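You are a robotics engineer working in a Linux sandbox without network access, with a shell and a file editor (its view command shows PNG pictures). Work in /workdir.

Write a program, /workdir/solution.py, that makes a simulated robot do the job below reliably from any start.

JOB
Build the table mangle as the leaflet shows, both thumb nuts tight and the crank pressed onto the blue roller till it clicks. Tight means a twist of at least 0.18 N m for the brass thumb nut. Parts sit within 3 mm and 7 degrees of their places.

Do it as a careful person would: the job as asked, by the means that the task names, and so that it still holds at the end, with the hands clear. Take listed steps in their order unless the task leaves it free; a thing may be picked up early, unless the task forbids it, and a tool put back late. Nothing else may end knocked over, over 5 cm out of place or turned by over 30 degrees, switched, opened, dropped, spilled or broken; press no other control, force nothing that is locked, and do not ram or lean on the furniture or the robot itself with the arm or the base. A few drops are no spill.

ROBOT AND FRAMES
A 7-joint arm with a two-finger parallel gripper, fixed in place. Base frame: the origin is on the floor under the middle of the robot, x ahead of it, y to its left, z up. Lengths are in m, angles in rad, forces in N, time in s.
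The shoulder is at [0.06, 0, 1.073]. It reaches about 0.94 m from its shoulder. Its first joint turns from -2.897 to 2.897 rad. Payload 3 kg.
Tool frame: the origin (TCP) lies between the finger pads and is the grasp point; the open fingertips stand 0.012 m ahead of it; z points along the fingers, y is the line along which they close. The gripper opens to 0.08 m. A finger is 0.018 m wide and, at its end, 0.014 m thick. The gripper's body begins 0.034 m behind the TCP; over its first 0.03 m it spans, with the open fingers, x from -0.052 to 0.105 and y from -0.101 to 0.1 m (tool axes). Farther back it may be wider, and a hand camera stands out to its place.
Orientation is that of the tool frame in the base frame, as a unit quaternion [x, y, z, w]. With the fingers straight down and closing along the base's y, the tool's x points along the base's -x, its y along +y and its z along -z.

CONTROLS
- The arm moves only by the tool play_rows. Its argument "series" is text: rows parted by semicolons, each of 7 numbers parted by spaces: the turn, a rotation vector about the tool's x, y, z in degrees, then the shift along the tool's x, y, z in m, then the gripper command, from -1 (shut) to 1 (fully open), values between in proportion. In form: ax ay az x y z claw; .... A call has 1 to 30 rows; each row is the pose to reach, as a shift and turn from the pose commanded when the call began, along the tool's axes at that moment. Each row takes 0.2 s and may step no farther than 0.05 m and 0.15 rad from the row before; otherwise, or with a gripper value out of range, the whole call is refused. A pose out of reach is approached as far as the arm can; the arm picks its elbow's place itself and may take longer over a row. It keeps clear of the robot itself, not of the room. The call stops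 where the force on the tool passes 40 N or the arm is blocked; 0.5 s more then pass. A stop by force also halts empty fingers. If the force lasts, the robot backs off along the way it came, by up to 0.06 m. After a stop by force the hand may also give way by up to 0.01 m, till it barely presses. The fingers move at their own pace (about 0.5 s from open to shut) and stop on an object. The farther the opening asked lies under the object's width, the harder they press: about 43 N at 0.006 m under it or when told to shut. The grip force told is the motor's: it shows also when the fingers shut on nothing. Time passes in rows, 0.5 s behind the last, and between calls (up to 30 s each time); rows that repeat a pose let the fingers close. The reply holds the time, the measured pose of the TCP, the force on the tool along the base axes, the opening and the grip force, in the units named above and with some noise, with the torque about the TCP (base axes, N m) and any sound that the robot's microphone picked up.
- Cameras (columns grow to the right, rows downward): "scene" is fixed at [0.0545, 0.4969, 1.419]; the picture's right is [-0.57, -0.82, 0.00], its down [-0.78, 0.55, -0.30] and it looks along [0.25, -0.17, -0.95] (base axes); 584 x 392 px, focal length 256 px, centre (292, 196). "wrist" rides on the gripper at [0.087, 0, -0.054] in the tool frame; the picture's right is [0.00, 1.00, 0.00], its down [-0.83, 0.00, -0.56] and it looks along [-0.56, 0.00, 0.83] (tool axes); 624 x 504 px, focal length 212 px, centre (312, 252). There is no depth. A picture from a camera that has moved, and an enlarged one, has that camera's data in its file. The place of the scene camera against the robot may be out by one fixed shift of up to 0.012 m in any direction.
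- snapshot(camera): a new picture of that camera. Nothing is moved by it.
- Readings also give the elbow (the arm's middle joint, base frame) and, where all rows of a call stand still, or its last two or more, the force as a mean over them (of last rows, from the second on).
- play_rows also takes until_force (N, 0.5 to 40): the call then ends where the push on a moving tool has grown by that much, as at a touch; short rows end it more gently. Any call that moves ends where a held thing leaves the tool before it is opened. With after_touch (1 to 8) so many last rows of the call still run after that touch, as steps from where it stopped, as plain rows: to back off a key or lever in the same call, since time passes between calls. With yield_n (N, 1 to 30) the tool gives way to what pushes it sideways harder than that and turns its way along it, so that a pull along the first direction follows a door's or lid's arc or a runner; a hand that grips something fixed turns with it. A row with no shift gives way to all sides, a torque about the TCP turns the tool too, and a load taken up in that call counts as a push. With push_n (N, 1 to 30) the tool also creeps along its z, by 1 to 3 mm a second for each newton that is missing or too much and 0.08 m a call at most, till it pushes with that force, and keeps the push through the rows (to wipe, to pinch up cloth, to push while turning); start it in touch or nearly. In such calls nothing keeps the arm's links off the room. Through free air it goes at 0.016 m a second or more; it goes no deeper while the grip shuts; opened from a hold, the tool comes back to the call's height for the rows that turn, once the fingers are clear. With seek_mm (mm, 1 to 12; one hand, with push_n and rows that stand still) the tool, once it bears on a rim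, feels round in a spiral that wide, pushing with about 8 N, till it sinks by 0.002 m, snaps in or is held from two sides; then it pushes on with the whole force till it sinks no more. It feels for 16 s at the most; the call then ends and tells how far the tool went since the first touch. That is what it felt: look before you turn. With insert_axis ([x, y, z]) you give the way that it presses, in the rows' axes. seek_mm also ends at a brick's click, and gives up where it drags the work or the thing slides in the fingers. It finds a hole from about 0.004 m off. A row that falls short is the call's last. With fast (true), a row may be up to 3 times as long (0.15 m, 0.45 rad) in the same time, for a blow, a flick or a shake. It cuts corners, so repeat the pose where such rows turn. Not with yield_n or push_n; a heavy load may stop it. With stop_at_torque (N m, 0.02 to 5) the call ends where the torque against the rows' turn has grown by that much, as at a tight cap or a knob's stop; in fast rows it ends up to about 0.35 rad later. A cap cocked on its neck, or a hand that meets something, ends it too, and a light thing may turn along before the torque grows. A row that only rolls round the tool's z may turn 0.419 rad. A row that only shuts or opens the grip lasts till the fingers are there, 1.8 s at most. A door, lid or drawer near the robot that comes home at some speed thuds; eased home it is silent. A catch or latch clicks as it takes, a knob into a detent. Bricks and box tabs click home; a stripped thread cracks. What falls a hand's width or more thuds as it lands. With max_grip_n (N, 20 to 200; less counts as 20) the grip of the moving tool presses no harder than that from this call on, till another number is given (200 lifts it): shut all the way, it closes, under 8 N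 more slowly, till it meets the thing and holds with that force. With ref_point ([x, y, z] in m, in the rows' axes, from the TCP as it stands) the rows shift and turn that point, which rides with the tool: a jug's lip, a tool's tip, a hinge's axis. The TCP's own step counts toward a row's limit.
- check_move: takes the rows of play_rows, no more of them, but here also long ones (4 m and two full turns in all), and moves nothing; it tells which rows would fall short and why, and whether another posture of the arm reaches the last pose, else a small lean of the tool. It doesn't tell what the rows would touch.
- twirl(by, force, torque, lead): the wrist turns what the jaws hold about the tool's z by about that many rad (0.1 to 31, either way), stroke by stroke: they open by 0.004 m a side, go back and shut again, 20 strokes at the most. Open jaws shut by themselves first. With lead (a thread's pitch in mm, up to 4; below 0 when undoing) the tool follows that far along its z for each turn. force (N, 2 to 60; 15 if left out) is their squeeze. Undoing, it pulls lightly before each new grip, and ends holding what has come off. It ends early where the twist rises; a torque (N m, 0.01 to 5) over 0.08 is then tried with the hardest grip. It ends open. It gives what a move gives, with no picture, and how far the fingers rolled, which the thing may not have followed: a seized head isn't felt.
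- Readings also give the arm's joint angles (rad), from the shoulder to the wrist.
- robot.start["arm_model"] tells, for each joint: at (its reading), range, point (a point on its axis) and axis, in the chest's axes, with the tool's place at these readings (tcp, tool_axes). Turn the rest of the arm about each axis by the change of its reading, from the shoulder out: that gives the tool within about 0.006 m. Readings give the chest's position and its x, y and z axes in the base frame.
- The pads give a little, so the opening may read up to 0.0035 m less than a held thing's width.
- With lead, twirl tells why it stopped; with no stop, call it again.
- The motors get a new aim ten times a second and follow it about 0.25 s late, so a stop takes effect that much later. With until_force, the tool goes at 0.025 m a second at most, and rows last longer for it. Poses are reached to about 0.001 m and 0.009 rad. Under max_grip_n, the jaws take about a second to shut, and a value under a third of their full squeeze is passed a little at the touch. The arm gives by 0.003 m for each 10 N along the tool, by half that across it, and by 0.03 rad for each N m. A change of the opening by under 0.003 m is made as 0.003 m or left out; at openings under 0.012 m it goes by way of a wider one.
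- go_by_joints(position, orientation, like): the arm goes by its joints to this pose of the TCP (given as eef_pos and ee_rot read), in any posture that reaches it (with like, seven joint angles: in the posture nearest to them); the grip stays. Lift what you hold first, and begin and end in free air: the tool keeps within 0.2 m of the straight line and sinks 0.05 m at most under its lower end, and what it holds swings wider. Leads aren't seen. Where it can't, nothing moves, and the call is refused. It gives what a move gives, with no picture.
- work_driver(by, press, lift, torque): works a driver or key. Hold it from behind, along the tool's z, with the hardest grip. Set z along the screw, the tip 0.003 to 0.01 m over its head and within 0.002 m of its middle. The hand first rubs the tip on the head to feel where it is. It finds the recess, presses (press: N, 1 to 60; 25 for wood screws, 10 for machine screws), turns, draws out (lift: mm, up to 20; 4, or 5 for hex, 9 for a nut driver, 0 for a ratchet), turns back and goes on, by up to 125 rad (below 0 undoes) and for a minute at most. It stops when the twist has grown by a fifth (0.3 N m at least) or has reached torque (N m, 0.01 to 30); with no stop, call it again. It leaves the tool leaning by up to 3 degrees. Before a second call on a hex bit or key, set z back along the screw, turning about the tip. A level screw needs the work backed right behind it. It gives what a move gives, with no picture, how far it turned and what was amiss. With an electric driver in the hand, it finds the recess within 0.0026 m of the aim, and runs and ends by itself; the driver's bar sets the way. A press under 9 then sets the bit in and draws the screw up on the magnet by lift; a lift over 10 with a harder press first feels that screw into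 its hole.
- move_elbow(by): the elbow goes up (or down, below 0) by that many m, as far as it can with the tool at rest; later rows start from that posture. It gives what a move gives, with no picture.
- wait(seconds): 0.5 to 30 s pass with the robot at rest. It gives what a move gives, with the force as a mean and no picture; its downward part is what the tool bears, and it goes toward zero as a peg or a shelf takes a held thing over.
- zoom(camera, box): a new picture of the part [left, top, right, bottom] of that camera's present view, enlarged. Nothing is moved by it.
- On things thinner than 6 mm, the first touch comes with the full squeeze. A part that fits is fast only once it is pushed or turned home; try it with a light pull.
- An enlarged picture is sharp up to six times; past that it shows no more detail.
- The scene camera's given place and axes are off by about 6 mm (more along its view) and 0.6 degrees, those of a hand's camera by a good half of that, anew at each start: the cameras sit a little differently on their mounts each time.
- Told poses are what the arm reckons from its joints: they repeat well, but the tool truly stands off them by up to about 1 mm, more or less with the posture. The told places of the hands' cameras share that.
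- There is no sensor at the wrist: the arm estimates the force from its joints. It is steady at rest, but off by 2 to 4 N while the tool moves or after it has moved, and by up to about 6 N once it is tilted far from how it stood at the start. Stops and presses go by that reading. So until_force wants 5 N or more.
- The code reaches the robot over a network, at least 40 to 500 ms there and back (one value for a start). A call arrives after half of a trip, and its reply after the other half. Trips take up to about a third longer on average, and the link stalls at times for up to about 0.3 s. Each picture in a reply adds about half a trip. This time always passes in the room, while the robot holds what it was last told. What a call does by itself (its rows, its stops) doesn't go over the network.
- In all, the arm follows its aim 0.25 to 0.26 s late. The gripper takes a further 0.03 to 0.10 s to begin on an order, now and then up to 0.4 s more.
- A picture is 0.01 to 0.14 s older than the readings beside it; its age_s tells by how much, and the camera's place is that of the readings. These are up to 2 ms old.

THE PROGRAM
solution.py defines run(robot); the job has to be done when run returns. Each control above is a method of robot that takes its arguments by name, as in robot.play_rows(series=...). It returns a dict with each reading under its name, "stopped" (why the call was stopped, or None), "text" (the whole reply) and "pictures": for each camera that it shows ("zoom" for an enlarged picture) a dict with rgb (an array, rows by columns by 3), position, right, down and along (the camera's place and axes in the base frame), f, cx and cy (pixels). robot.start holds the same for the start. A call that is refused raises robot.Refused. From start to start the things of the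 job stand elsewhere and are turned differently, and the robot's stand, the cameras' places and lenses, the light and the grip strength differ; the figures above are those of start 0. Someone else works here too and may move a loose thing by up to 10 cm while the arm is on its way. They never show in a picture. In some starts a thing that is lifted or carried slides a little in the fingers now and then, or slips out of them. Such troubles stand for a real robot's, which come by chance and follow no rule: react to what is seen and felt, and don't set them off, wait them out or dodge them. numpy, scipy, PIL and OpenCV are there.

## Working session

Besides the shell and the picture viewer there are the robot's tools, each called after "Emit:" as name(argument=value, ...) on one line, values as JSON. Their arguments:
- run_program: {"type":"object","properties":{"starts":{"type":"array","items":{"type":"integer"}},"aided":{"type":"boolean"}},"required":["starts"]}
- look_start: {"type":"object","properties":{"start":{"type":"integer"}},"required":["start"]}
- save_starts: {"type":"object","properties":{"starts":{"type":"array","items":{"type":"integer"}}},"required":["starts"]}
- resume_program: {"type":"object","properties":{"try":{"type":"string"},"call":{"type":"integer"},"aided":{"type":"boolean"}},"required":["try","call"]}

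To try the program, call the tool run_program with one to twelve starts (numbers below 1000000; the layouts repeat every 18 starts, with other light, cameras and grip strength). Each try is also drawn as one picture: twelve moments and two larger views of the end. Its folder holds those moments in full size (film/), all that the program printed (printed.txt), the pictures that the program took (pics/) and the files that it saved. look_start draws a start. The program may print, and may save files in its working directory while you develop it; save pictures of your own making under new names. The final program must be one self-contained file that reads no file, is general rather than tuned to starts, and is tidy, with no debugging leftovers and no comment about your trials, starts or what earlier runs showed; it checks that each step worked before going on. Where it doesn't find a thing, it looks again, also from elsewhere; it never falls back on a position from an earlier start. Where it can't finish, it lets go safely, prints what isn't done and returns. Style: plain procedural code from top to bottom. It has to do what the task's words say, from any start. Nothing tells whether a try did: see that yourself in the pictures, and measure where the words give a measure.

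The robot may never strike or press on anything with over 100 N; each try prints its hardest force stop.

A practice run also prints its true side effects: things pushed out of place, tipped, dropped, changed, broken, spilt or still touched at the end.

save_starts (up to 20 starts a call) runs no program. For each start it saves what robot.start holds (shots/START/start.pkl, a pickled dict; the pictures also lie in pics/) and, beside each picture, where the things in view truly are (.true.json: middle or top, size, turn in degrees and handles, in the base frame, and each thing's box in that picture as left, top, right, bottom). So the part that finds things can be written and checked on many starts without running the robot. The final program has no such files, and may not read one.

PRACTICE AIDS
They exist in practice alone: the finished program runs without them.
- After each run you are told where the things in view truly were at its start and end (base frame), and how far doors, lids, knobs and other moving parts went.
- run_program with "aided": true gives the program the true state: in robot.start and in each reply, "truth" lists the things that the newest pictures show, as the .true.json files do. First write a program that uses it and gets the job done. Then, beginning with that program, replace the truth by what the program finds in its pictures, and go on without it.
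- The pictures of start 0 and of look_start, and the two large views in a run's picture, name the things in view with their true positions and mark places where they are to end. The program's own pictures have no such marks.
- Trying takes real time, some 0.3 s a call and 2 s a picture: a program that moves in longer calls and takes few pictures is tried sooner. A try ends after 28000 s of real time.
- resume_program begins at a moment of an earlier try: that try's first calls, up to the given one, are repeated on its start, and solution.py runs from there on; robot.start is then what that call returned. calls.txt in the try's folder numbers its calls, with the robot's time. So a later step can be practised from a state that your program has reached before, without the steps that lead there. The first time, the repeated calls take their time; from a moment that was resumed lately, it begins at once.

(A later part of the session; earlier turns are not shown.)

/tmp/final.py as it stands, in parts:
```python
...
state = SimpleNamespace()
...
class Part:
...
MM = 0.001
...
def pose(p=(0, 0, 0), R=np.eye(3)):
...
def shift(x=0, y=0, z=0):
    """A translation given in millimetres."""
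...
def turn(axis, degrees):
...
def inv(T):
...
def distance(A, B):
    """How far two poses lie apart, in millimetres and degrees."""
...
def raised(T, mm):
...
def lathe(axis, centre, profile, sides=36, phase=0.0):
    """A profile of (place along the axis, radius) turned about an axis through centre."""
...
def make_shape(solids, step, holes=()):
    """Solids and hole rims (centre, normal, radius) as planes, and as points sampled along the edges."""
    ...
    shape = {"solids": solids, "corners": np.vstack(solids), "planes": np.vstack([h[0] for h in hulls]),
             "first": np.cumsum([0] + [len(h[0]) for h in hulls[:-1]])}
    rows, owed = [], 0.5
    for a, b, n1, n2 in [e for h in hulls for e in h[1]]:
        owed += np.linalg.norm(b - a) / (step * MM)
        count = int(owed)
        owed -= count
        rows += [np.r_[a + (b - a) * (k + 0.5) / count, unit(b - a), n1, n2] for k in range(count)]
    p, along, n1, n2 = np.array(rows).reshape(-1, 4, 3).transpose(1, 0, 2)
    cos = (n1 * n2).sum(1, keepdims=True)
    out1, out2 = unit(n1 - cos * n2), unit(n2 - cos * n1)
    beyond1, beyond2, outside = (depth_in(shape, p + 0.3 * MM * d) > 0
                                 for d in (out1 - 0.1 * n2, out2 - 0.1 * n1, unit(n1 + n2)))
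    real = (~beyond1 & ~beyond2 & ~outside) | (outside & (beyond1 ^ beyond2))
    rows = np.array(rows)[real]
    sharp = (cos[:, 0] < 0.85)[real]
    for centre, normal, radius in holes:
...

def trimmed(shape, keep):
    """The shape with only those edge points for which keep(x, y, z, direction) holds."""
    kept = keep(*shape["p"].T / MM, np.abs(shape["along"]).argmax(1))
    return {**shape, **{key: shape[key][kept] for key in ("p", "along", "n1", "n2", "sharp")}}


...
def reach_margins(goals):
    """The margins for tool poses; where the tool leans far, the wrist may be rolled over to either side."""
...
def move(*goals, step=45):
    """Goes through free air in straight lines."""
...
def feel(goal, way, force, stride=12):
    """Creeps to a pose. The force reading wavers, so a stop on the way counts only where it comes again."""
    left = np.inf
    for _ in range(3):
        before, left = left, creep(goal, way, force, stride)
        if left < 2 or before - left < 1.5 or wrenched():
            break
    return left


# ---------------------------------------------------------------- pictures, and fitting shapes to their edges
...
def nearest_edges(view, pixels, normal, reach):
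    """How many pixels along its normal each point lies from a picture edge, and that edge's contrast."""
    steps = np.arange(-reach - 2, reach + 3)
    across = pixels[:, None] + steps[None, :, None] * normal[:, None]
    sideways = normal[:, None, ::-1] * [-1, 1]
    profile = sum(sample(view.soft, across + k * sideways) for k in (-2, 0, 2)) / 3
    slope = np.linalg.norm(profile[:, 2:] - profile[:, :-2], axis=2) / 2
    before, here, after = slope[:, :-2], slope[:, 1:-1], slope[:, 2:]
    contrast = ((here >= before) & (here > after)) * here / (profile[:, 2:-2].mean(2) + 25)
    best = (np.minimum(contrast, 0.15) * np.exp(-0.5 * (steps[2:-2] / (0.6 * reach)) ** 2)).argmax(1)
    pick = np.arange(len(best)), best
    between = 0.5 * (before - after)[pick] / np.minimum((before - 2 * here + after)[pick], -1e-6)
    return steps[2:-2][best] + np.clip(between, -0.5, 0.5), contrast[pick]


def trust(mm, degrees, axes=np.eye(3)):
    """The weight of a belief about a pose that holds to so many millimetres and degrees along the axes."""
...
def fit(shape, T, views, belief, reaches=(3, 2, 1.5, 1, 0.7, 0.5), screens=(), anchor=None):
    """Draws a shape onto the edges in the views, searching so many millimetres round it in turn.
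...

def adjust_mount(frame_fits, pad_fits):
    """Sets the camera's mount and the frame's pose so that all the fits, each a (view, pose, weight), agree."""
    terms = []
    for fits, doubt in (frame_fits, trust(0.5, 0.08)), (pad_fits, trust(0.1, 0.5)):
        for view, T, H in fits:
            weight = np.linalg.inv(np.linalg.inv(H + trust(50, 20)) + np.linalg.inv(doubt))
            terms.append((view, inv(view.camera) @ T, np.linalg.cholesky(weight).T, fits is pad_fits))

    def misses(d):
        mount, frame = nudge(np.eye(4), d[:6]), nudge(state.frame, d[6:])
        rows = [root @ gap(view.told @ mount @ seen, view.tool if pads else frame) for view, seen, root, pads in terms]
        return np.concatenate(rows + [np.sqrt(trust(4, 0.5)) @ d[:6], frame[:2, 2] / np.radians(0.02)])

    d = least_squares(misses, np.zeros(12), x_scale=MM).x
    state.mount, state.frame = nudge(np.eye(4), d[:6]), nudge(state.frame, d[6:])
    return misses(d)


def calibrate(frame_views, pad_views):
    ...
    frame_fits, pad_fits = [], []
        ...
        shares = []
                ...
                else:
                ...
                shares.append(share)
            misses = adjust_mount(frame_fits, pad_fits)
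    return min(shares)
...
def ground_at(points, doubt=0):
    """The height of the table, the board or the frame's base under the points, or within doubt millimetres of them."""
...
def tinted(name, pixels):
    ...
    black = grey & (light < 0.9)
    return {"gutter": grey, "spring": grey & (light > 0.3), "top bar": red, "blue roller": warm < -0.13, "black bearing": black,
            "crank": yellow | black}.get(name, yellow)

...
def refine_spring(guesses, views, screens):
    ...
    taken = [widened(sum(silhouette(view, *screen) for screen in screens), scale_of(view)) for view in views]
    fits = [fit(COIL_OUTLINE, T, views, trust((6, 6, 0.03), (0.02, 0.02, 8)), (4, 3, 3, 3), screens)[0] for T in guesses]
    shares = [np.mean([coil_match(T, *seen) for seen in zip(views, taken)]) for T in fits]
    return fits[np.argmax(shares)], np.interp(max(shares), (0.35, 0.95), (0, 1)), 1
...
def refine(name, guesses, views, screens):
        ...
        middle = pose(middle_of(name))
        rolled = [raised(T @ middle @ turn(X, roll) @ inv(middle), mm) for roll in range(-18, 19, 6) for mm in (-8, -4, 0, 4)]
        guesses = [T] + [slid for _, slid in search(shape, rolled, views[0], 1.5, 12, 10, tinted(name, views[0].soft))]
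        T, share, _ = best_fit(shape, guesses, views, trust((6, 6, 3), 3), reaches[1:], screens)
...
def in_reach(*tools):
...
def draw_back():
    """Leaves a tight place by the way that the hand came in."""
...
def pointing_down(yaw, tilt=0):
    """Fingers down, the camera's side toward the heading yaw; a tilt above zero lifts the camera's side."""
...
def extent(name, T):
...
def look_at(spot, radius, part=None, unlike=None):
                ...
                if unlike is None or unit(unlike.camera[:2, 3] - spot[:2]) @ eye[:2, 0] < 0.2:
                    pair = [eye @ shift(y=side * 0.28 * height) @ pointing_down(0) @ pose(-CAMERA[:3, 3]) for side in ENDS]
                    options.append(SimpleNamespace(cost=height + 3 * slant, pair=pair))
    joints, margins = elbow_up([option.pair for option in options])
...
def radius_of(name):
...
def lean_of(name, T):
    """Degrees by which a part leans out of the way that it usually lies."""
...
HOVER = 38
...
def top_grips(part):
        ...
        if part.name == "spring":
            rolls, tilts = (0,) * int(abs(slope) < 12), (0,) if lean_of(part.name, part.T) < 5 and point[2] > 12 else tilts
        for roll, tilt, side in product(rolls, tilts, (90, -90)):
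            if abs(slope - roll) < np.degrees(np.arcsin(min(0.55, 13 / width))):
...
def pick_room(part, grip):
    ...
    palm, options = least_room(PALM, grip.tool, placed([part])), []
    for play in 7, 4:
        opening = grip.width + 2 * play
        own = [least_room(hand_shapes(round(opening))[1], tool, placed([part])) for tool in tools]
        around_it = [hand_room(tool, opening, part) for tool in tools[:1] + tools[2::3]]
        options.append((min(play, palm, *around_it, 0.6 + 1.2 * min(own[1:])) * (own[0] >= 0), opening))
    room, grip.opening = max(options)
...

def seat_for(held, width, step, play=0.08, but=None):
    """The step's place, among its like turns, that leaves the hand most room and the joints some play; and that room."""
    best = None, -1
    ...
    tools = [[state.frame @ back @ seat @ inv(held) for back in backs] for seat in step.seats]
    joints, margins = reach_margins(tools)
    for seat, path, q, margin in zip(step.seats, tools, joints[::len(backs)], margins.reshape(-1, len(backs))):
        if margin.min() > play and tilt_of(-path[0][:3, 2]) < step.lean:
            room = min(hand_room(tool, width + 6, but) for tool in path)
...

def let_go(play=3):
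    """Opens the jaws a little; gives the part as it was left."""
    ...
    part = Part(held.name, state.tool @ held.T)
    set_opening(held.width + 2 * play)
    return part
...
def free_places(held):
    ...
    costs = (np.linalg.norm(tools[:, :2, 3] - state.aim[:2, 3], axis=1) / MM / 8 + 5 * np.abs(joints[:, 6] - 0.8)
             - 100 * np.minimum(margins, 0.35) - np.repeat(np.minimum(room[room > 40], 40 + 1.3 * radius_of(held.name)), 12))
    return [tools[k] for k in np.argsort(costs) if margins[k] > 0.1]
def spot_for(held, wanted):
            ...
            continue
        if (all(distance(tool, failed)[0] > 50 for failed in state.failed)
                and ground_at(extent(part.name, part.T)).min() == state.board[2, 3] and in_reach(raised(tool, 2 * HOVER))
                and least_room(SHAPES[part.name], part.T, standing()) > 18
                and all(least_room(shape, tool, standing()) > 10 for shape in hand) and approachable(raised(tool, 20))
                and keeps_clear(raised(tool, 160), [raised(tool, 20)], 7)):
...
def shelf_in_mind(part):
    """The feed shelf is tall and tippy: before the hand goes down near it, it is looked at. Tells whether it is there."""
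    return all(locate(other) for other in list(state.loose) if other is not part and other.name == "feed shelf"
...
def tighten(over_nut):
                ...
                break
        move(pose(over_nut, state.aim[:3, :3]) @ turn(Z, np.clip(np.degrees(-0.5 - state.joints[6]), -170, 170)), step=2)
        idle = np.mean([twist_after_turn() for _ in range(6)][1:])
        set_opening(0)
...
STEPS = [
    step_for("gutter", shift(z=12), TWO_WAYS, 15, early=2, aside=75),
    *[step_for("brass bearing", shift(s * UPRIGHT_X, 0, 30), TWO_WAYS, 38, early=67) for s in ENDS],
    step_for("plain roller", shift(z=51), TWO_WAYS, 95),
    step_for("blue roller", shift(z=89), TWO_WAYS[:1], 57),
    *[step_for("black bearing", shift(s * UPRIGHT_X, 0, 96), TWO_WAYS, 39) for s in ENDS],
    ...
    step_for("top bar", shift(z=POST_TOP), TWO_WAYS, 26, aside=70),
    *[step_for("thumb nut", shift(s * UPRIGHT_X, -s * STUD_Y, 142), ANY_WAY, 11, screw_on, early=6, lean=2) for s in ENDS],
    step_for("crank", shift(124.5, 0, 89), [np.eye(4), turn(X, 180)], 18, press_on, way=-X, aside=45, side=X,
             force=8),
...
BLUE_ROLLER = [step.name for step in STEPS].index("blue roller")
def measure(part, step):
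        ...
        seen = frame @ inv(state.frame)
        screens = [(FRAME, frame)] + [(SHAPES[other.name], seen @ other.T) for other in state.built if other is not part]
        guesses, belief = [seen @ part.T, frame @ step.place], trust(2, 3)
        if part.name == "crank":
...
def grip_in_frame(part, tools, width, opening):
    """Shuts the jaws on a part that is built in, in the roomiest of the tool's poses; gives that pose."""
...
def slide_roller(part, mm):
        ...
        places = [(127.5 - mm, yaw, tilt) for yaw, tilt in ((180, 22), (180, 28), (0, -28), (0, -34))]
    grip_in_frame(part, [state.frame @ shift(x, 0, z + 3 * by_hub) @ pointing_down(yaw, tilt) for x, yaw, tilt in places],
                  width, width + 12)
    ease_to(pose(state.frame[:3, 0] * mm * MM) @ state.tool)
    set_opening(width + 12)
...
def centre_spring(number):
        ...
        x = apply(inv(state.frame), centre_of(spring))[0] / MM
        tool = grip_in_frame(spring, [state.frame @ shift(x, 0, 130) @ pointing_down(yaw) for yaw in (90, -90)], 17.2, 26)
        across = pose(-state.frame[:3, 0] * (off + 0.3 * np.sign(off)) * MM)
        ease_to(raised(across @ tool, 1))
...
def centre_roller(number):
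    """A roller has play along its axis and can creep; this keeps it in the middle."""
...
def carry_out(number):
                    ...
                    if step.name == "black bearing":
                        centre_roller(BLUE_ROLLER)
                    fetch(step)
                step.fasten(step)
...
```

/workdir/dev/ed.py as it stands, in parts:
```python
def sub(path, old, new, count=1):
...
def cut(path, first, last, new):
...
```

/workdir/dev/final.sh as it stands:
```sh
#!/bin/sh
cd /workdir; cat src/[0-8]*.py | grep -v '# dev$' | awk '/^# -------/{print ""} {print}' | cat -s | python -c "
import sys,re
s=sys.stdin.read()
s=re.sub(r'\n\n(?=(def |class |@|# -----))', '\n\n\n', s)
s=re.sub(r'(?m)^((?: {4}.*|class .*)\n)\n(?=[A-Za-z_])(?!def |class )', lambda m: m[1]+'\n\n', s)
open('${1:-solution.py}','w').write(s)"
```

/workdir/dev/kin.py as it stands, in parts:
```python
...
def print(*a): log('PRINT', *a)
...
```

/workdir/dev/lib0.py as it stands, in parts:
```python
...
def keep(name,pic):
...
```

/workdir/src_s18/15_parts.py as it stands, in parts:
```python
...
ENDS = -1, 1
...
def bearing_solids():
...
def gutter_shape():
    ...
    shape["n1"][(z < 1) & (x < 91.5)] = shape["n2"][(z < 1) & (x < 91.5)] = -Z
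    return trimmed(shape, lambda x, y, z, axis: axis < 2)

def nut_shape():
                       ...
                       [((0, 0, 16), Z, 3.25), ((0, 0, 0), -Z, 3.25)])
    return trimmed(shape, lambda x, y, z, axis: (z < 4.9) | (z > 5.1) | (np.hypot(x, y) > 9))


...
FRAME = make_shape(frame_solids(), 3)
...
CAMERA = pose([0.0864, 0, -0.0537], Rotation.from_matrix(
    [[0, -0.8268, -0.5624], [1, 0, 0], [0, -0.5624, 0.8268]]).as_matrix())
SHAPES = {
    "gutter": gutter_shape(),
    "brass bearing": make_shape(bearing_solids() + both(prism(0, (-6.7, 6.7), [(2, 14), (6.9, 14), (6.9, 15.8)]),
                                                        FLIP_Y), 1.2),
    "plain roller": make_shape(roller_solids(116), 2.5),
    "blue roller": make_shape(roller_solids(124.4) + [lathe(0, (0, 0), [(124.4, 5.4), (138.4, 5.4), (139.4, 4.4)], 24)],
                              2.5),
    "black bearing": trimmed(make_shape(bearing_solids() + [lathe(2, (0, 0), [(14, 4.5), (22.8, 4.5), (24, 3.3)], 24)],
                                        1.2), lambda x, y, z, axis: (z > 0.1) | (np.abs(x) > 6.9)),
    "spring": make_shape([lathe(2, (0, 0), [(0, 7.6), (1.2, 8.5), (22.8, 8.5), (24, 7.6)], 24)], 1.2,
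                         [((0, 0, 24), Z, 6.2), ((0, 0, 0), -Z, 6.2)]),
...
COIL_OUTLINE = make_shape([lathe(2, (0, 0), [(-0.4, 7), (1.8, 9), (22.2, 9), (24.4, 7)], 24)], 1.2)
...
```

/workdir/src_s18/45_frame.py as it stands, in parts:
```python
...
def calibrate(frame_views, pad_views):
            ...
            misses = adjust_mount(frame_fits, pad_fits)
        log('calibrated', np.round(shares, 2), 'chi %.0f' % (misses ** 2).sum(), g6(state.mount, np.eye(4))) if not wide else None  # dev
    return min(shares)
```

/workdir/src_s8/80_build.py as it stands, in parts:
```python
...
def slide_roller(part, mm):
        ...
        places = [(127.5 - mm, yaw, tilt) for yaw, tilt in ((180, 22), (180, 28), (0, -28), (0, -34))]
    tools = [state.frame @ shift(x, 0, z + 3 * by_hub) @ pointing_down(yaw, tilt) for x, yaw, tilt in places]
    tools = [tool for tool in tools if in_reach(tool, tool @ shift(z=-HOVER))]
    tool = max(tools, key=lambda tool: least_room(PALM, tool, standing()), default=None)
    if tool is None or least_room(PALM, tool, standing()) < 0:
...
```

```bash
cd /workdir && cat > /tmp/e5.py <<'E'
exec(open('dev/ed.py').read())
sub('10', '''    p, along, n1, n2 = np.array(rows)''', '''    p, _, n1, n2 = np.array(rows)''')
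sub('10', '''keep(x, y, z, direction) holds."""
    kept = keep(*shape["p"].T / MM, np.abs(shape["along"]).argmax(1))
''', '''kept holds."""
''')
sub('10', 'def trimmed(shape, keep):', 'def trimmed(shape, kept):')
sub('15', '''    return trimmed(shape, lambda x, y, z, axis: axis < 2)''', '''    return trimmed(shape, np.abs(shape["along"]).argmax(1) < 2)''')
sub('15', '''    return trimmed(shape, lambda x, y, z, axis: (z < 4.9) | (z > 5.1) | (np.hypot(x, y) > 9))
''', '''    x, y, z = shape["p"].T / MM
    return trimmed(shape, (z < 4.9) | (z > 5.1) | (np.hypot(x, y) > 9))


def black_bearing_shape():
    """The lower edges between the flanges are lost in the shade."""
    shape = make_shape(bearing_solids() + [lathe(2, (0, 0), [(14, 4.5), (22.8, 4.5), (24, 3.3)], 24)], 1.2)
    x, _, z = np.abs(shape["p"].T) / MM
    return trimmed(shape, (z > 0.1) | (x > 6.9))
''')
cut('15', '''    "black bearing": trimmed(''', '''    "spring": make_shape(''', '''    "black bearing": black_bearing_shape(),
''')
sub('40', '''    pick = np.arange(len(best)), best
    between = 0.5 * (before - after)[pick] / np.minimum((before - 2 * here + after)[pick], -1e-6)
    return steps[2:-2][best] + np.clip(between, -0.5, 0.5), contrast[pick]''',
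'''    peak = np.arange(len(best)), best
    between = 0.5 * (before - after)[peak] / np.minimum((before - 2 * here + after)[peak], -1e-6)
    return steps[2:-2][best] + np.clip(between, -0.5, 0.5), contrast[peak]''')
sub('45', '''    return misses(d)
''', '')
sub('45', '''            misses = adjust_mount(''', '''            adjust_mount(''')
sub('45', ''' 'chi %.0f' % (misses ** 2).sum(),''', '')
sub('70', '''    for play in 7, 4:
        opening = grip.width + 2 * play''', '''    for slack in 7, 4:
        opening = grip.width + 2 * slack''')
sub('70', 'options.append((min(play, palm,', 'options.append((min(slack, palm,')
sub('70', '''def seat_for(held, width, step, play=0.08, but=None):
    """The step's place, among its like turns, that leaves the hand most room and the joints some play; and that room."""''',
'''def seat_for(held, width, step, slack=0.08, but=None):
    """Of the step's like seats, the one that leaves the hand most room and the joints some slack; and that room."""''')
sub('70', 'margin.min() > play and', 'margin.min() > slack and')
sub('70', 'def let_go(play=3):', 'def let_go(slack):')
sub('70', 'held.width + 2 * play)', 'held.width + 2 * slack)')
sub('50', '''"blue roller": warm < -0.13, "black bearing": black,
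            "crank": yellow''', '''"blue roller": warm < -0.13,
            "black bearing": black, "crank": yellow''')
sub('50', '''    fits = [fit(COIL_OUTLINE, T, views, trust((6, 6, 0.03), (0.02, 0.02, 8)), (4, 3, 3, 3), screens)[0] for T in guesses]
''', '''    level = trust((6, 6, 0.03), (0.02, 0.02, 8))
    fits = [fit(COIL_OUTLINE, T, views, level, (4, 3, 3, 3), screens)[0] for T in guesses]
''')
sub('50', '''inv(middle), mm) for roll in range(-18, 19, 6) for mm''', '''inv(middle), mm)
                  for roll in range(-18, 19, 6) for mm''')
sub('60', '''pose(-CAMERA[:3, 3]) for side in ENDS]''', '''pose(-CAMERA[:3, 3])
                            for side in ENDS]''')
sub('70', '''            rolls, tilts = (0,) * int(abs(slope) < 12), (0,) if lean_of(part.name, part.T) < 5 and point[2] > 12 else tilts
''', '''            rolls = (0,) if abs(slope) < 12 else ()
            tilts = (0,) if lean_of(part.name, part.T) < 5 and point[2] > 12 else tilts
''')
sub('70', '''    joints, margins = reach_margins(tools)
    costs = (''', '''    rooms = np.repeat(np.minimum(room[room > 40], 40 + 1.3 * radius_of(held.name)), 12)
    joints, margins = reach_margins(tools)
    costs = (''')
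sub('70', ''' - np.repeat(np.minimum(room[room > 40], 40 + 1.3 * radius_of(held.name)), 12))''', ''' - rooms)''')
sub('70', '''        if (all(distance(tool, failed)[0] > 50 for failed in state.failed)
                and ground_at(extent(part.name, part.T)).min() == state.board[2, 3] and in_reach(raised(tool, 2 * HOVER))
''', '''        if (all(distance(tool, failed)[0] > 50 for failed in state.failed)
                and ground_at(extent(part.name, part.T)).min() == state.board[2, 3]
                and in_reach(raised(tool, 2 * HOVER))
''')
sub('70', '''    """The feed shelf is tall and tippy: before the hand goes down near it, it is looked at. Tells whether it is there."""''',
'''    """The feed shelf is tall and tippy, so it is looked at before the hand goes near. Tells whether it is there."""''')
sub('80', '''        move(pose(over_nut, state.aim[:3, :3]) @ turn(Z, np.clip(np.degrees(-0.5 - state.joints[6]), -170, 170)), step=2)
''', '''        wind_back = turn(Z, np.clip(np.degrees(-0.5 - state.joints[6]), -170, 170))
        move(pose(over_nut, state.aim[:3, :3]) @ wind_back, step=2)
''')
sub('80', '''screw_on, early=6, lean=2) for s in ENDS],''', '''screw_on, early=6, lean=2)
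      for s in ENDS],''')
sub('80', '''        screens = [(FRAME, frame)] + [(SHAPES[other.name], seen @ other.T) for other in state.built if other is not part]
''', '''        screens = [(SHAPES[other.name], seen @ other.T) for other in state.built if other is not part]
        screens.append((FRAME, frame))
''')
sub('80', '''    grip_in_frame(part, [state.frame @ shift(x, 0, z + 3 * by_hub) @ pointing_down(yaw, tilt) for x, yaw, tilt in places],
                  width, width + 12)
''', '''    tools = [state.frame @ shift(x, 0, z + 3 * by_hub) @ pointing_down(yaw, tilt) for x, yaw, tilt in places]
    grip_in_frame(part, tools, width, width + 12)
''')
sub('80', '''        tool = grip_in_frame(spring, [state.frame @ shift(x, 0, 130) @ pointing_down(yaw) for yaw in (90, -90)], 17.2, 26)
''', '''        tools = [state.frame @ shift(x, 0, 130) @ pointing_down(yaw) for yaw in (90, -90)]
        tool = grip_in_frame(spring, tools, 17.2, 26)
''')
sub('80', '''    centre_roller(BLUE_ROLLER)
    for part, step in zip(state.built, STEPS):''', '''    for _ in range(3):
        with suppress(Trouble):
            draw_back()
            centre_roller(BLUE_ROLLER)
            break
    draw_back()
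    for part, step in zip(state.built, STEPS):''')
E
cp src/15_parts.py /tmp/old15.py; sh dev/final.sh /tmp/final_old.py; python /tmp/e5.py && sh dev/final.sh /tmp/final.py && python dev/lint.py /tmp/final.py && cd /tmp && python -c "
import final, final_old, numpy as np
for k in final.SHAPES: print(k, np.array_equal(final.SHAPES[k]['p'], final_old.SHAPES[k]['p']), end='; ')
"; grep -n -E "log\(|show\(|checkpoint|Spy|CP\b|truth|trial|start [0-9]" /tmp/final.py; sed -n 1,45p /tmp/final.py; sed -n '/^def make_shape/,/^def hidden_by/p' /tmp/final.py | tail -14
```

```text
unused top ['run']
{}
gutter True; brass bearing True; plain roller True; blue roller True; black bearing True; spring True; top bar True; thumb nut True; feed shelf True; crank True; 895:    flat = np.log(sample(view.soft, project(view, apply(state.board, grid * MM))) + 25)
"""Builds the table mangle step by step, as its leaflet shows."""

from contextlib import suppress
from functools import cache
from itertools import chain, islice, product
from types import SimpleNamespace

import cv2
import numpy as np
from scipy.cluster.vq import kmeans2
from scipy.ndimage import median_filter
from scipy.optimize import least_squares
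from scipy.spatial import ConvexHull
from scipy.spatial.transform import Rotation

state = SimpleNamespace()


class Trouble(Exception):
    """A step did not go as it should."""


class Part:
    """A part of the mangle and its pose."""

    def __init__(self, name, T):
        self.name, self.T = name, T


# ---------------------------------------------------------------- poses

X, Y, Z = np.eye(3)
MM = 0.001


def unit(v):
    return v / (np.linalg.norm(v, axis=-1, keepdims=True) + 1e-12)


def pose(p=(0, 0, 0), R=np.eye(3)):
    T = np.eye(4)
    T[:3, :3], T[:3, 3] = R, p
    return T




def filling_of(shape):
    """A few hundred points spread through a shape."""
    points = np.random.default_rng(0).uniform(*shape["span"], (4000, 3))
    return points[depth_in(shape, points) > 0.7 * MM][:400]


def trimmed(shape, kept):
    """The shape with only those edge points for which kept holds."""
    return {**shape, **{key: shape[key][kept] for key in ("p", "along", "n1", "n2", "sharp")}}


def hidden_by(shape, points, eye, grow=-0.05 * MM):
```

```bash
cd /workdir && sh dev/final.sh && cp solution.py final_v1.py && cp -r src src_s19 && python -c "import solution" && grep -c "" solution.py
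```

```text
2427
```

Emit:
run_program(starts=[166,167,168,169,170,171,172,173,174,175,176,177])

```text
start 166: the program ran to its end; ended at 1895 s after 828 calls; force stops 1, the hardest at 42 N; side effects: none; picture: runs/059_start166/film.png
truly, at the start (base frame, m): table mangle frame middle [0.342, 0.525, 0.808], turned -45.0 degrees; mangle gutter middle [0.219, 0.403, 0.737], turned -45.0 degrees; plain roller middle [0.58, 0.318, 0.748], turned -133.0 degrees; drive roller middle [0.535, 0.257, 0.748], turned -137.0 degrees; brass bearing middle [0.168, 0.317, 0.736], turned -53.0 degrees; black bearing middle [-0.046, 0.552, 0.741], turned 113.0 degrees; coil spring middle [0.184, 0.608, 0.741], turned -45.0 degrees; brass bearing middle [0.134, 0.525, 0.736], turned -39.0 degrees; black bearing middle [-0.068, 0.694, 0.741], turned 109.0 degrees; coil spring middle [0.003, 0.479, 0.741], turned 11.0 degrees; mangle top bar middle [0.17, 0.728, 0.742], turned -45.0 degrees; feed shelf middle [0.1, 0.415, 0.757], turned -36.0 degrees; brass thumb nut middle [0.054, 0.563, 0.737], turned -52.0 degrees; brass thumb nut middle [-0.057, 0.616, 0.737], turned -64.0 degrees; black roller crank middle [0.448, 0.264, 0.739], turned 146.0 degrees
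truly, at the end (base frame, m): table mangle frame middle [0.341, 0.525, 0.808], turned -45.0 degrees; mangle gutter middle [0.348, 0.532, 0.749], turned 135.0 degrees; plain roller middle [0.347, 0.531, 0.78], turned -135.0 degrees; drive roller middle [0.357, 0.523, 0.818], turned -135.0 degrees; black bearing middle [0.277, 0.602, 0.837], turned 135.0 degrees; black bearing middle [0.419, 0.461, 0.837], turned 135.0 degrees; coil spring middle [0.42, 0.463, 0.851], turned 124.0 degrees; mangle top bar middle [0.349, 0.532, 0.876], turned -45.0 degrees; feed shelf middle [0.311, 0.495, 0.769], turned -45.0 degrees; brass thumb nut middle [0.291, 0.617, 0.879], turned -127.0 degrees; brass thumb nut middle [0.404, 0.447, 0.879], turned -139.0 degrees; black roller crank middle [0.461, 0.422, 0.79], turned 45.0 degrees; grey work board middle [0.29, 0.431, 0.732], turned -45.0 degrees
Trying again: the spring has slipped out of the fingers.
Trying again: the fingers met something on their way in.
Trying again: the jaws did not close on the part as they should.
Trying again: the spring is no longer where it was.
The mangle is built.

start 167: the program ran to its end; ended at 1772 s after 811 calls; force stops 0; side effects: none; picture: runs/059_start167/film.png
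truly, at the start (base frame, m): table mangle frame middle [0.491, 0.517, 0.808], turned -45.0 degrees; mangle gutter middle [0.418, 0.294, 0.737], turned 16.0 degrees; plain roller middle [0.728, 0.308, 0.748], turned -134.0 degrees; drive roller middle [0.683, 0.247, 0.748], turned -137.0 degrees; brass bearing middle [0.206, 0.446, 0.736], turned 26.0 degrees; black bearing middle [0.134, 0.469, 0.736], turned -106.0 degrees; coil spring middle [0.333, 0.6, 0.741], turned -45.0 degrees; brass bearing middle [0.28, 0.488, 0.736], turned -155.0 degrees; black bearing middle [0.068, 0.54, 0.738], turned 178.0 degrees; coil spring middle [0.118, 0.721, 0.741], turned 150.0 degrees; mangle top bar middle [0.32, 0.721, 0.742], turned -45.0 degrees; feed shelf middle [0.1, 0.61, 0.757], turned -52.0 degrees; brass thumb nut middle [0.26, 0.609, 0.737], turned -25.0 degrees; brass thumb nut middle [0.27, 0.67, 0.737], turned 22.0 degrees; black roller crank middle [0.58, 0.145, 0.739], turned -169.0 degrees; grey work board middle [0.439, 0.423, 0.732], turned -45.0 degrees
truly, at the end (base frame, m): table mangle frame middle [0.491, 0.517, 0.808], turned -45.0 degrees; mangle gutter middle [0.498, 0.523, 0.749], turned -46.0 degrees; plain roller middle [0.498, 0.523, 0.78], turned 45.0 degrees; drive roller middle [0.506, 0.515, 0.818], turned -135.0 degrees; brass bearing middle [0.568, 0.452, 0.766], turned 134.0 degrees; black bearing middle [0.568, 0.453, 0.837], turned -45.0 degrees; brass bearing middle [0.427, 0.594, 0.766], turned 136.0 degrees; black bearing middle [0.427, 0.593, 0.837], turned 135.0 degrees; mangle top bar middle [0.498, 0.524, 0.876], turned 135.0 degrees; feed shelf middle [0.461, 0.487, 0.769], turned 135.0 degrees; brass thumb nut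 middle [0.441, 0.608, 0.879], turned -56.0 degrees; brass thumb nut middle [0.554, 0.438, 0.879], turned -5.0 degrees; black roller crank middle [0.608, 0.413, 0.789], turned 45.0 degrees; grey work board middle [0.439, 0.423, 0.732], turned -45.0 degrees; mangle leaflet middle [0.672, 0.607, 0.853], turned -43.0 degrees
Trying again: the gutter has slipped out of the fingers.
Trying again: the brass bearing is no longer where it was.
Trying again: the top bar did not go in.
Trying again: the crank has slipped out of the fingers.
Trying again: the feed shelf has slipped out of the fingers.
The mangle is built.

start 168: the program ran to its end; ended at 1421 s after 634 calls; force stops 0; side effects: none; picture: runs/059_start168/film.png
truly, at the start (base frame, m): table mangle frame middle [0.412, 0.596, 0.808], turned -45.0 degrees; mangle gutter middle [0.257, 0.457, 0.737], turned 38.0 degrees; plain roller middle [0.651, 0.389, 0.748], turned -133.0 degrees; drive roller middle [0.606, 0.328, 0.748], turned -136.0 degrees; brass bearing middle [0.274, 0.605, 0.736], turned 61.0 degrees; black bearing middle [0.146, 0.522, 0.741], turned -64.0 degrees; coil spring middle [0.238, 0.687, 0.741], turned -147.0 degrees; brass bearing middle [0.127, 0.779, 0.736], turned -117.0 degrees; black bearing middle [0.226, 0.557, 0.741], turned 176.0 degrees; coil spring middle [0.124, 0.558, 0.741], turned 122.0 degrees; mangle top bar middle [0.24, 0.799, 0.742], turned -45.0 degrees; feed shelf middle [0.025, 0.699, 0.757], turned 143.0 degrees; brass thumb nut middle [0.04, 0.564, 0.73], turned -69.0 degrees; brass thumb nut middle [-0.016, 0.65, 0.737], turned -161.0 degrees; black roller crank middle [0.446, 0.327, 0.739], turned -70.0 degrees; grey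 work board middle [0.361, 0.502, 0.732], turned -45.0 degrees
truly, at the end (base frame, m): table mangle frame middle [0.412, 0.596, 0.808], turned -45.0 degrees; plain roller middle [0.419, 0.601, 0.78], turned 45.0 degrees; drive roller middle [0.427, 0.594, 0.818], turned -135.0 degrees; brass bearing middle [0.348, 0.674, 0.766], turned 134.0 degrees; black bearing middle [0.489, 0.532, 0.837], turned -45.0 degrees; brass bearing middle [0.49, 0.531, 0.766], turned -45.0 degrees; black bearing middle [0.348, 0.672, 0.837], turned 135.0 degrees; mangle top bar middle [0.419, 0.602, 0.876], turned -45.0 degrees; feed shelf middle [0.382, 0.566, 0.769], turned -45.0 degrees; brass thumb nut middle [0.475, 0.517, 0.879], turned 136.0 degrees; brass thumb nut middle [0.362, 0.687, 0.879], turned 128.0 degrees; black roller crank middle [0.53, 0.493, 0.79], turned 46.0 degrees; grey work board middle [0.361, 0.502, 0.732], turned -45.0 degrees
The mangle is built.

start 169: the program ran to its end; ended at 1590 s after 715 calls; force stops 0; side effects: none; picture: runs/059_start169/film.png
truly, at the start (base frame, m): table mangle frame middle [0.663, -0.001, 0.808], turned -91.0 degrees; mangle gutter middle [0.49, 0.002, 0.737], turned -91.0 degrees; plain roller middle [0.68, -0.316, 0.748], turned -179.0 degrees; drive roller middle [0.605, -0.327, 0.748], turned 177.0 degrees; coil spring middle [0.613, 0.17, 0.741], turned -91.0 degrees; brass bearing middle [0.416, -0.032, 0.736], turned 89.0 degrees; black bearing middle [0.527, 0.134, 0.741], turned 66.0 degrees; mangle top bar middle [0.731, 0.244, 0.742], turned -91.0 degrees; feed shelf middle [0.496, 0.232, 0.757], turned 179.0 degrees; brass thumb nut middle [0.614, 0.367, 0.737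], turned 87.0 degrees; brass thumb nut middle [0.415, 0.105, 0.737], turned -57.0 degrees; black roller crank middle [0.477, -0.264, 0.739], turned -3.0 degrees; grey work board middle [0.559, -0.029, 0.732], turned -91.0 degrees
truly, at the end (base frame, m): table mangle frame middle [0.663, -0.001, 0.808], turned -91.0 degrees; mangle gutter middle [0.672, 0.0, 0.749], turned -91.0 degrees; plain roller middle [0.672, -0.001, 0.78], turned -1.0 degrees; drive roller middle [0.672, -0.013, 0.818], turned 179.0 degrees; black bearing middle [0.67, -0.102, 0.837], turned -91.0 degrees; black bearing middle [0.673, 0.098, 0.837], turned -91.0 degrees; mangle top bar middle [0.673, -0.001, 0.876], turned 89.0 degrees; feed shelf middle [0.62, 0.0, 0.769], turned -91.0 degrees; brass thumb nut middle [0.651, -0.101, 0.879], turned 19.0 degrees; brass thumb nut middle [0.694, 0.099, 0.879], turned -72.0 degrees; black roller crank middle [0.67, -0.158, 0.79], turned 0.0 degrees; grey work board middle [0.56, -0.029, 0.732], turned -91.0 degrees
The mangle is built.

start 170: the program ran to its end; ended at 1614 s after 666 calls; force stops 0; side effects: none; picture: runs/059_start170/film.png
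truly, at the start (base frame, m): table mangle frame middle [0.483, 0.455, 0.808], turned -45.0 degrees; mangle gutter middle [0.406, 0.206, 0.737], turned -55.0 degrees; plain roller middle [0.721, 0.247, 0.748], turned -133.0 degrees; drive roller middle [0.676, 0.186, 0.748], turned -136.0 degrees; brass bearing middle [0.07, 0.486, 0.736], turned 142.0 degrees; black bearing middle [0.319, 0.306, 0.741], turned -63.0 degrees; coil spring middle [0.325, 0.537, 0.741], turned -45.0 degrees; brass bearing middle [0.243, 0.421, 0.736], turned 52.0 degrees; black bearing middle [0.119, 0.414, 0.736], turned 74.0 degrees; coil spring middle [0.341, 0.426, 0.741], turned 114.0 degrees; mangle top bar middle [0.319, 0.726, 0.741], turned 105.0 degrees; feed shelf middle [0.148, 0.488, 0.757], turned -45.0 degrees; brass thumb nut middle [0.059, 0.571, 0.737], turned -128.0 degrees; brass thumb nut middle [0.221, 0.648, 0.737], turned 66.0 degrees; black roller crank middle [0.496, 0.059, 0.735], turned 146.0 degrees; grey work board middle [0.431, 0.361, 0.732], turned -45.0 degrees
truly, at the end (base frame, m): table mangle frame middle [0.482, 0.454, 0.808], turned -45.0 degrees; mangle gutter middle [0.488, 0.46, 0.749], turned -45.0 degrees; plain roller middle [0.488, 0.46, 0.78], turned 45.0 degrees; drive roller middle [0.496, 0.453, 0.818], turned -135.0 degrees; brass bearing middle [0.56, 0.39, 0.766], turned -45.0 degrees; black bearing middle [0.418, 0.53, 0.837], turned -45.0 degrees; brass bearing middle [0.418, 0.532, 0.766], turned -45.0 degrees; black bearing middle [0.558, 0.39, 0.837], turned -45.0 degrees; mangle top bar middle [0.488, 0.46, 0.876], turned -45.0 degrees; feed shelf middle [0.452, 0.424, 0.769], turned -45.0 degrees; brass thumb nut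 middle [0.545, 0.376, 0.879], turned -155.0 degrees; brass thumb nut middle [0.432, 0.546, 0.879], turned 33.0 degrees; black roller crank middle [0.599, 0.351, 0.789], turned -138.0 degrees; grey work board middle [0.431, 0.36, 0.732], turned -45.0 degrees; mangle leaflet middle [0.684, 0.552, 0.853], turned -52.0 degrees
The mangle is built.

start 171: the program ran to its end; ended at 1541 s after 637 calls; force stops 0; side effects: none; picture: runs/059_start171/film.png
truly, at the start (base frame, m): table mangle frame middle [0.521, 0.412, 0.808], turned -44.0 degrees; mangle gutter middle [0.4, 0.289, 0.737], turned -44.0 degrees; plain roller middle [0.762, 0.207, 0.748], turned -133.0 degrees; drive roller middle [0.717, 0.146, 0.748], turned -136.0 degrees; brass bearing middle [0.366, 0.237, 0.736], turned 31.0 degrees; black bearing middle [0.201, 0.682, 0.739], turned 91.0 degrees; coil spring middle [0.363, 0.494, 0.741], turned -44.0 degrees; brass bearing middle [0.247, 0.461, 0.736], turned -63.0 degrees; black bearing middle [0.174, 0.518, 0.741], turned -43.0 degrees; coil spring middle [0.269, 0.589, 0.741], turned 98.0 degrees; mangle top bar middle [0.348, 0.614, 0.742], turned -44.0 degrees; feed shelf middle [0.129, 0.471, 0.757], turned -35.0 degrees; brass thumb nut middle [0.124, 0.589, 0.737], turned -46.0 degrees; brass thumb nut middle [0.385, 0.391, 0.737], turned 89.0 degrees; black roller crank middle [0.577, 0.222, 0.739], turned 135.0 degrees
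truly, at the end (base frame, m): table mangle frame middle [0.521, 0.412, 0.808], turned -45.0 degrees; plain roller middle [0.527, 0.419, 0.78], turned 45.0 degrees; drive roller middle [0.536, 0.411, 0.818], turned -135.0 degrees; black bearing middle [0.598, 0.349, 0.837], turned 135.0 degrees; black bearing middle [0.456, 0.488, 0.837], turned -45.0 degrees; coil spring middle [0.596, 0.348, 0.851], turned 147.0 degrees; mangle top bar middle [0.528, 0.419, 0.876], turned 135.0 degrees; feed shelf middle [0.491, 0.381, 0.769], turned 135.0 degrees; brass thumb nut middle [0.585, 0.334, 0.879], turned -110.0 degrees; brass thumb nut middle [0.47, 0.503, 0.879], turned 44.0 degrees; black roller crank middle [0.64, 0.31, 0.79], turned 46.0 degrees; grey work board middle [0.471, 0.318, 0.732], turned -44.0 degrees; mangle leaflet middle [0.672, 0.561, 0.853], turned -53.0 degrees
The mangle is built.

start 172: the program ran to its end; ended at 1324 s after 635 calls; force stops 0; side effects: none; picture: runs/059_start172/film.png
truly, at the start (base frame, m): table mangle frame middle [0.49, 0.52, 0.808], turned -46.0 degrees; mangle gutter middle [0.443, 0.246, 0.737], turned -32.0 degrees; plain roller middle [0.725, 0.309, 0.748], turned -134.0 degrees; drive roller middle [0.679, 0.249, 0.748], turned -138.0 degrees; brass bearing middle [0.226, 0.584, 0.736], turned -69.0 degrees; black bearing middle [0.294, 0.59, 0.741], turned 31.0 degrees; coil spring middle [0.334, 0.605, 0.741], turned -46.0 degrees; brass bearing middle [0.134, 0.667, 0.736], turned -31.0 degrees; black bearing middle [0.052, 0.544, 0.732], turned 54.0 degrees; coil spring middle [0.377, 0.474, 0.741], turned 9.0 degrees; mangle top bar middle [0.331, 0.707, 0.742], turned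 125.0 degrees; feed shelf middle [0.156, 0.558, 0.757], turned -46.0 degrees; brass thumb nut middle [0.23, 0.453, 0.737], turned 138.0 degrees; brass thumb nut middle [0.357, 0.515, 0.737], turned -76.0 degrees; black roller crank middle [0.498, 0.337, 0.739], turned -123.0 degrees
truly, at the end (base frame, m): table mangle frame middle [0.489, 0.52, 0.808], turned -46.0 degrees; mangle gutter middle [0.495, 0.526, 0.749], turned -46.0 degrees; plain roller middle [0.496, 0.526, 0.78], turned 44.0 degrees; drive roller middle [0.504, 0.518, 0.818], turned -136.0 degrees; brass bearing middle [0.426, 0.599, 0.766], turned 134.0 degrees; black bearing middle [0.426, 0.597, 0.837], turned -46.0 degrees; brass bearing middle [0.566, 0.455, 0.766], turned -47.0 degrees; black bearing middle [0.565, 0.455, 0.837], turned 134.0 degrees; mangle top bar middle [0.495, 0.526, 0.876], turned -46.0 degrees; feed shelf middle [0.458, 0.49, 0.769], turned -46.0 degrees; brass thumb nut middle [0.551, 0.441, 0.879], turned 8.0 degrees; brass thumb nut middle [0.44, 0.612, 0.879], turned -126.0 degrees; black roller crank middle [0.605, 0.415, 0.79], turned 45.0 degrees; grey work board middle [0.437, 0.427, 0.732], turned -46.0 degrees; mangle leaflet middle [0.647, 0.687, 0.853], turned -39.0 degrees
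The mangle is built.

start 173: the program ran to its end; ended at 1457 s after 689 calls; force stops 0; side effects: none; picture: runs/059_start173/film.png
truly, at the start (base frame, m): table mangle frame middle [0.412, -0.459, 0.808], turned -135.0 degrees; mangle gutter middle [0.187, -0.447, 0.737], turned 72.0 degrees; plain roller middle [0.203, -0.696, 0.748], turned 136.0 degrees; drive roller middle [0.142, -0.651, 0.748], turned 133.0 degrees; brass bearing middle [0.233, -0.232, 0.732], turned 60.0 degrees; black bearing middle [0.562, -0.056, 0.741], turned -135.0 degrees; coil spring middle [0.495, -0.301, 0.741], turned -135.0 degrees; brass bearing middle [0.486, -0.171, 0.736], turned 36.0 degrees; black bearing middle [0.695, -0.148, 0.738], turned 104.0 degrees; coil spring middle [0.443, -0.019, 0.728], turned 46.0 degrees; mangle top bar middle [0.615, -0.288, 0.742], turned -135.0 degrees; feed shelf middle [0.414, -0.15, 0.757], turned 47.0 degrees; brass thumb nut middle [0.514, -0.133, 0.737], turned 172.0 degrees; brass thumb nut middle [0.434, -0.27, 0.737], turned 142.0 degrees; black roller crank middle [0.047, -0.629, 0.739], turned -32.0 degrees; grey work board middle [0.318, -0.406, 0.732], turned -135.0 degrees
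truly, at the end (base frame, m): table mangle frame middle [0.411, -0.458, 0.808], turned -135.0 degrees; plain roller middle [0.417, -0.465, 0.78], turned -45.0 degrees; drive roller middle [0.41, -0.473, 0.818], turned 135.0 degrees; brass bearing middle [0.346, -0.536, 0.766], turned 44.0 degrees; black bearing middle [0.488, -0.395, 0.837], turned -135.0 degrees; brass bearing middle [0.489, -0.395, 0.766], turned -135.0 degrees; black bearing middle [0.347, -0.534, 0.837], turned 45.0 degrees; mangle top bar middle [0.418, -0.465, 0.876], turned -135.0 degrees; feed shelf middle [0.381, -0.428, 0.769], turned -135.0 degrees; brass thumb nut middle [0.332, -0.521, 0.879], turned -109.0 degrees; brass thumb nut middle [0.503, -0.409, 0.879], turned 108.0 degrees; black roller crank middle [0.308, -0.576, 0.789], turned -45.0 degrees; grey work board middle [0.318, -0.406, 0.732], turned -135.0 degrees; mangle leaflet middle [0.52, -0.623, 0.853], turned -137.0 degrees
Trying again: the black bearing is no longer where it was.
The mangle is built.

start 174: the program ran to its end; ended at 1546 s after 670 calls; force stops 0; side effects: none; picture: runs/059_start174/film.png
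truly, at the start (base frame, m): table mangle frame middle [0.518, 0.49, 0.808], turned -45.0 degrees; mangle gutter middle [0.481, 0.233, 0.737], turned -164.0 degrees; plain roller middle [0.757, 0.283, 0.748], turned -134.0 degrees; drive roller middle [0.712, 0.222, 0.748], turned -137.0 degrees; brass bearing middle [0.371, 0.298, 0.736], turned -141.0 degrees; black bearing middle [0.343, 0.397, 0.741], turned -7.0 degrees; coil spring middle [0.361, 0.573, 0.741], turned -45.0 degrees; brass bearing middle [0.171, 0.61, 0.736], turned 12.0 degrees; black bearing middle [0.213, 0.388, 0.737], turned 146.0 degrees; coil spring middle [0.23, 0.697, 0.741], turned 116.0 degrees; mangle top bar middle [0.346, 0.693, 0.742], turned -45.0 degrees; feed shelf middle [0.145, 0.5, 0.757], turned -45.0 degrees; brass thumb nut middle [0.278, 0.366, 0.737], turned -159.0 degrees; brass thumb nut middle [0.102, 0.673, 0.732], turned 50.0 degrees; black roller crank middle [0.639, 0.119, 0.739], turned -146.0 degrees; grey work board middle [0.467, 0.396, 0.732], turned -45.0 degrees
truly, at the end (base frame, m): table mangle frame middle [0.518, 0.49, 0.808], turned -45.0 degrees; mangle gutter middle [0.525, 0.496, 0.749], turned 135.0 degrees; plain roller middle [0.524, 0.496, 0.78], turned 45.0 degrees; drive roller middle [0.533, 0.489, 0.818], turned -135.0 degrees; brass bearing middle [0.453, 0.567, 0.766], turned 134.0 degrees; black bearing middle [0.454, 0.566, 0.837], turned -45.0 degrees; brass bearing middle [0.595, 0.425, 0.766], turned -44.0 degrees; black bearing middle [0.595, 0.426, 0.837], turned 135.0 degrees; mangle top bar middle [0.525, 0.497, 0.876], turned 135.0 degrees; feed shelf middle [0.488, 0.46, 0.769], turned -45.0 degrees; brass thumb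 nut middle [0.468, 0.581, 0.879], turned -168.0 degrees; brass thumb nut middle [0.581, 0.411, 0.879], turned -95.0 degrees; black roller crank middle [0.636, 0.387, 0.789], turned 45.0 degrees; grey work board middle [0.467, 0.396, 0.732], turned -45.0 degrees; mangle leaflet middle [0.642, 0.678, 0.853], turned -34.0 degrees
Trying again: the brass bearing is no longer where it was.
The mangle is built.

start 175: the program ran to its end; ended at 1377 s after 661 calls; force stops 0; side effects: none; picture: runs/059_start175/film.png
truly, at the start (base frame, m): table mangle frame middle [0.448, 0.561, 0.808], turned -45.0 degrees; mangle gutter middle [0.368, 0.385, 0.737], turned 143.0 degrees; plain roller middle [0.686, 0.354, 0.748], turned -133.0 degrees; drive roller middle [0.641, 0.292, 0.748], turned -137.0 degrees; brass bearing middle [0.448, 0.426, 0.736], turned -62.0 degrees; black bearing middle [0.24, 0.522, 0.741], turned 99.0 degrees; coil spring middle [0.29, 0.643, 0.741], turned -45.0 degrees; brass bearing middle [0.194, 0.74, 0.736], turned 59.0 degrees; black bearing middle [0.115, 0.53, 0.741], turned 52.0 degrees; coil spring middle [0.337, 0.537, 0.741], turned 96.0 degrees; mangle top bar middle [0.276, 0.764, 0.742], turned -45.0 degrees; feed shelf middle [0.059, 0.649, 0.757], turned -25.0 degrees; brass thumb nut middle [0.199, 0.461, 0.737], turned 171.0 degrees; brass thumb nut middle [0.14, 0.796, 0.737], turned 67.0 degrees; black roller crank middle [0.301, 0.356, 0.739], turned -42.0 degrees; grey work board middle [0.396, 0.467, 0.732], turned -45.0 degrees
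truly, at the end (base frame, m): table mangle frame middle [0.448, 0.561, 0.808], turned -45.0 degrees; mangle gutter middle [0.454, 0.567, 0.749], turned -45.0 degrees; plain roller middle [0.454, 0.566, 0.78], turned 45.0 degrees; drive roller middle [0.463, 0.558, 0.818], turned -135.0 degrees; brass bearing middle [0.383, 0.638, 0.766], turned -45.0 degrees; black bearing middle [0.384, 0.637, 0.837], turned 135.0 degrees; brass bearing middle [0.525, 0.495, 0.766], turned -45.0 degrees; black bearing middle [0.524, 0.496, 0.837], turned 135.0 degrees; mangle top bar middle [0.455, 0.568, 0.876], turned 135.0 degrees; feed shelf middle [0.417, 0.53, 0.769], turned -45.0 degrees; brass thumb nut middle [0.398, 0.652, 0.879], turned 124.0 degrees; brass thumb nut middle [0.51, 0.482, 0.879], turned 0.0 degrees; black roller crank middle [0.566, 0.457, 0.789], turned 45.0 degrees; grey work board middle [0.396, 0.467, 0.732], turned -45.0 degrees; mangle leaflet middle [0.587, 0.736, 0.853], turned -54.0 degrees
Trying again: the brass bearing is no longer where it was.
The mangle is built.

start 176: the program ran to its end; ended at 1528 s after 667 calls; force stops 0; side effects: none; picture: runs/059_start176/film.png
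truly, at the start (base frame, m): table mangle frame middle [0.373, 0.483, 0.808], turned -44.0 degrees; mangle gutter middle [0.252, 0.359, 0.737], turned -44.0 degrees; plain roller middle [0.614, 0.278, 0.748], turned -132.0 degrees; drive roller middle [0.569, 0.216, 0.748], turned -136.0 degrees; brass bearing middle [0.212, 0.315, 0.736], turned 78.0 degrees; black bearing middle [-0.038, 0.566, 0.741], turned -94.0 degrees; coil spring middle [0.215, 0.564, 0.741], turned -44.0 degrees; brass bearing middle [-0.049, 0.636, 0.736], turned 178.0 degrees; black bearing middle [0.053, 0.53, 0.741], turned -113.0 degrees; coil spring middle [-0.013, 0.494, 0.741], turned 167.0 degrees; mangle top bar middle [0.2, 0.684, 0.742], turned -44.0 degrees; feed shelf middle [0.103, 0.398, 0.757], turned -54.0 degrees; brass thumb nut middle [0.04, 0.715, 0.737], turned -19.0 degrees; brass thumb nut middle [0.083, 0.694, 0.737], turned -44.0 degrees; black roller crank middle [0.353, 0.361, 0.739], turned -45.0 degrees; grey work board middle [0.323, 0.388, 0.732], turned -44.0 degrees
truly, at the end (base frame, m): table mangle frame middle [0.374, 0.483, 0.808], turned -45.0 degrees; plain roller middle [0.38, 0.489, 0.78], turned 45.0 degrees; drive roller middle [0.389, 0.481, 0.818], turned -135.0 degrees; brass bearing middle [0.309, 0.561, 0.766], turned -45.0 degrees; black bearing middle [0.45, 0.419, 0.837], turned -45.0 degrees; brass bearing middle [0.452, 0.419, 0.766], turned 135.0 degrees; black bearing middle [0.309, 0.559, 0.837], turned 135.0 degrees; mangle top bar middle [0.38, 0.489, 0.876], turned 135.0 degrees; feed shelf middle [0.344, 0.452, 0.769], turned 135.0 degrees; brass thumb nut middle [0.437, 0.405, 0.879], turned -92.0 degrees; brass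 thumb nut middle [0.323, 0.574, 0.879], turned -78.0 degrees; black roller crank middle [0.492, 0.379, 0.79], turned 45.0 degrees; grey work board middle [0.323, 0.388, 0.732], turned -44.0 degrees; mangle leaflet middle [0.554, 0.642, 0.853], turned -49.0 degrees
The mangle is built.

start 177: the program ran to its end; ended at 1440 s after 685 calls; force stops 0; side effects: none; picture: runs/059_start177/film.png
truly, at the start (base frame, m): table mangle frame middle [0.483, 0.525, 0.808], turned -45.0 degrees; mangle gutter middle [0.361, 0.403, 0.737], turned -45.0 degrees; plain roller middle [0.721, 0.318, 0.748], turned -134.0 degrees; drive roller middle [0.676, 0.257, 0.748], turned -137.0 degrees; brass bearing middle [0.215, 0.395, 0.733], turned -23.0 degrees; black bearing middle [0.204, 0.469, 0.741], turned 73.0 degrees; coil spring middle [0.325, 0.608, 0.741], turned -45.0 degrees; brass bearing middle [0.32, 0.351, 0.736], turned 155.0 degrees; black bearing middle [0.11, 0.712, 0.741], turned -68.0 degrees; coil spring middle [0.262, 0.362, 0.741], turned -13.0 degrees; mangle top bar middle [0.311, 0.728, 0.742], turned -45.0 degrees; feed shelf middle [0.08, 0.667, 0.753], turned 136.0 degrees; brass thumb nut middle [0.211, 0.588, 0.737], turned 31.0 degrees; brass thumb nut middle [0.151, 0.547, 0.737], turned -13.0 degrees; black roller crank middle [0.578, 0.243, 0.739], turned 131.0 degrees; grey work board middle [0.431, 0.431, 0.732], turned -45.0 degrees
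truly, at the end (base frame, m): table mangle frame middle [0.483, 0.525, 0.808], turned -45.0 degrees; mangle gutter middle [0.488, 0.531, 0.749], turned -45.0 degrees; plain roller middle [0.488, 0.531, 0.78], turned 45.0 degrees; drive roller middle [0.498, 0.523, 0.818], turned -135.0 degrees; brass bearing middle [0.56, 0.46, 0.766], turned -46.0 degrees; black bearing middle [0.418, 0.602, 0.837], turned -45.0 degrees; brass bearing middle [0.418, 0.602, 0.766], turned -45.0 degrees; black bearing middle [0.559, 0.46, 0.837], turned -45.0 degrees; mangle top bar middle [0.488, 0.53, 0.876], turned 135.0 degrees; feed shelf middle [0.452, 0.494, 0.769], turned 135.0 degrees; brass thumb nut middle [0.433, 0.616, 0.879], turned 13.0 degrees; brass thumb nut middle [0.545, 0.446, 0.879], turned -91.0 degrees; black roller crank middle [0.601, 0.421, 0.79], turned 45.0 degrees; grey work board middle [0.431, 0.431, 0.732], turned -45.0 degrees; mangle leaflet middle [0.632, 0.721, 0.853], turned -27.0 degrees
Trying again: the gutter is no longer where it was.
The mangle is built.
```

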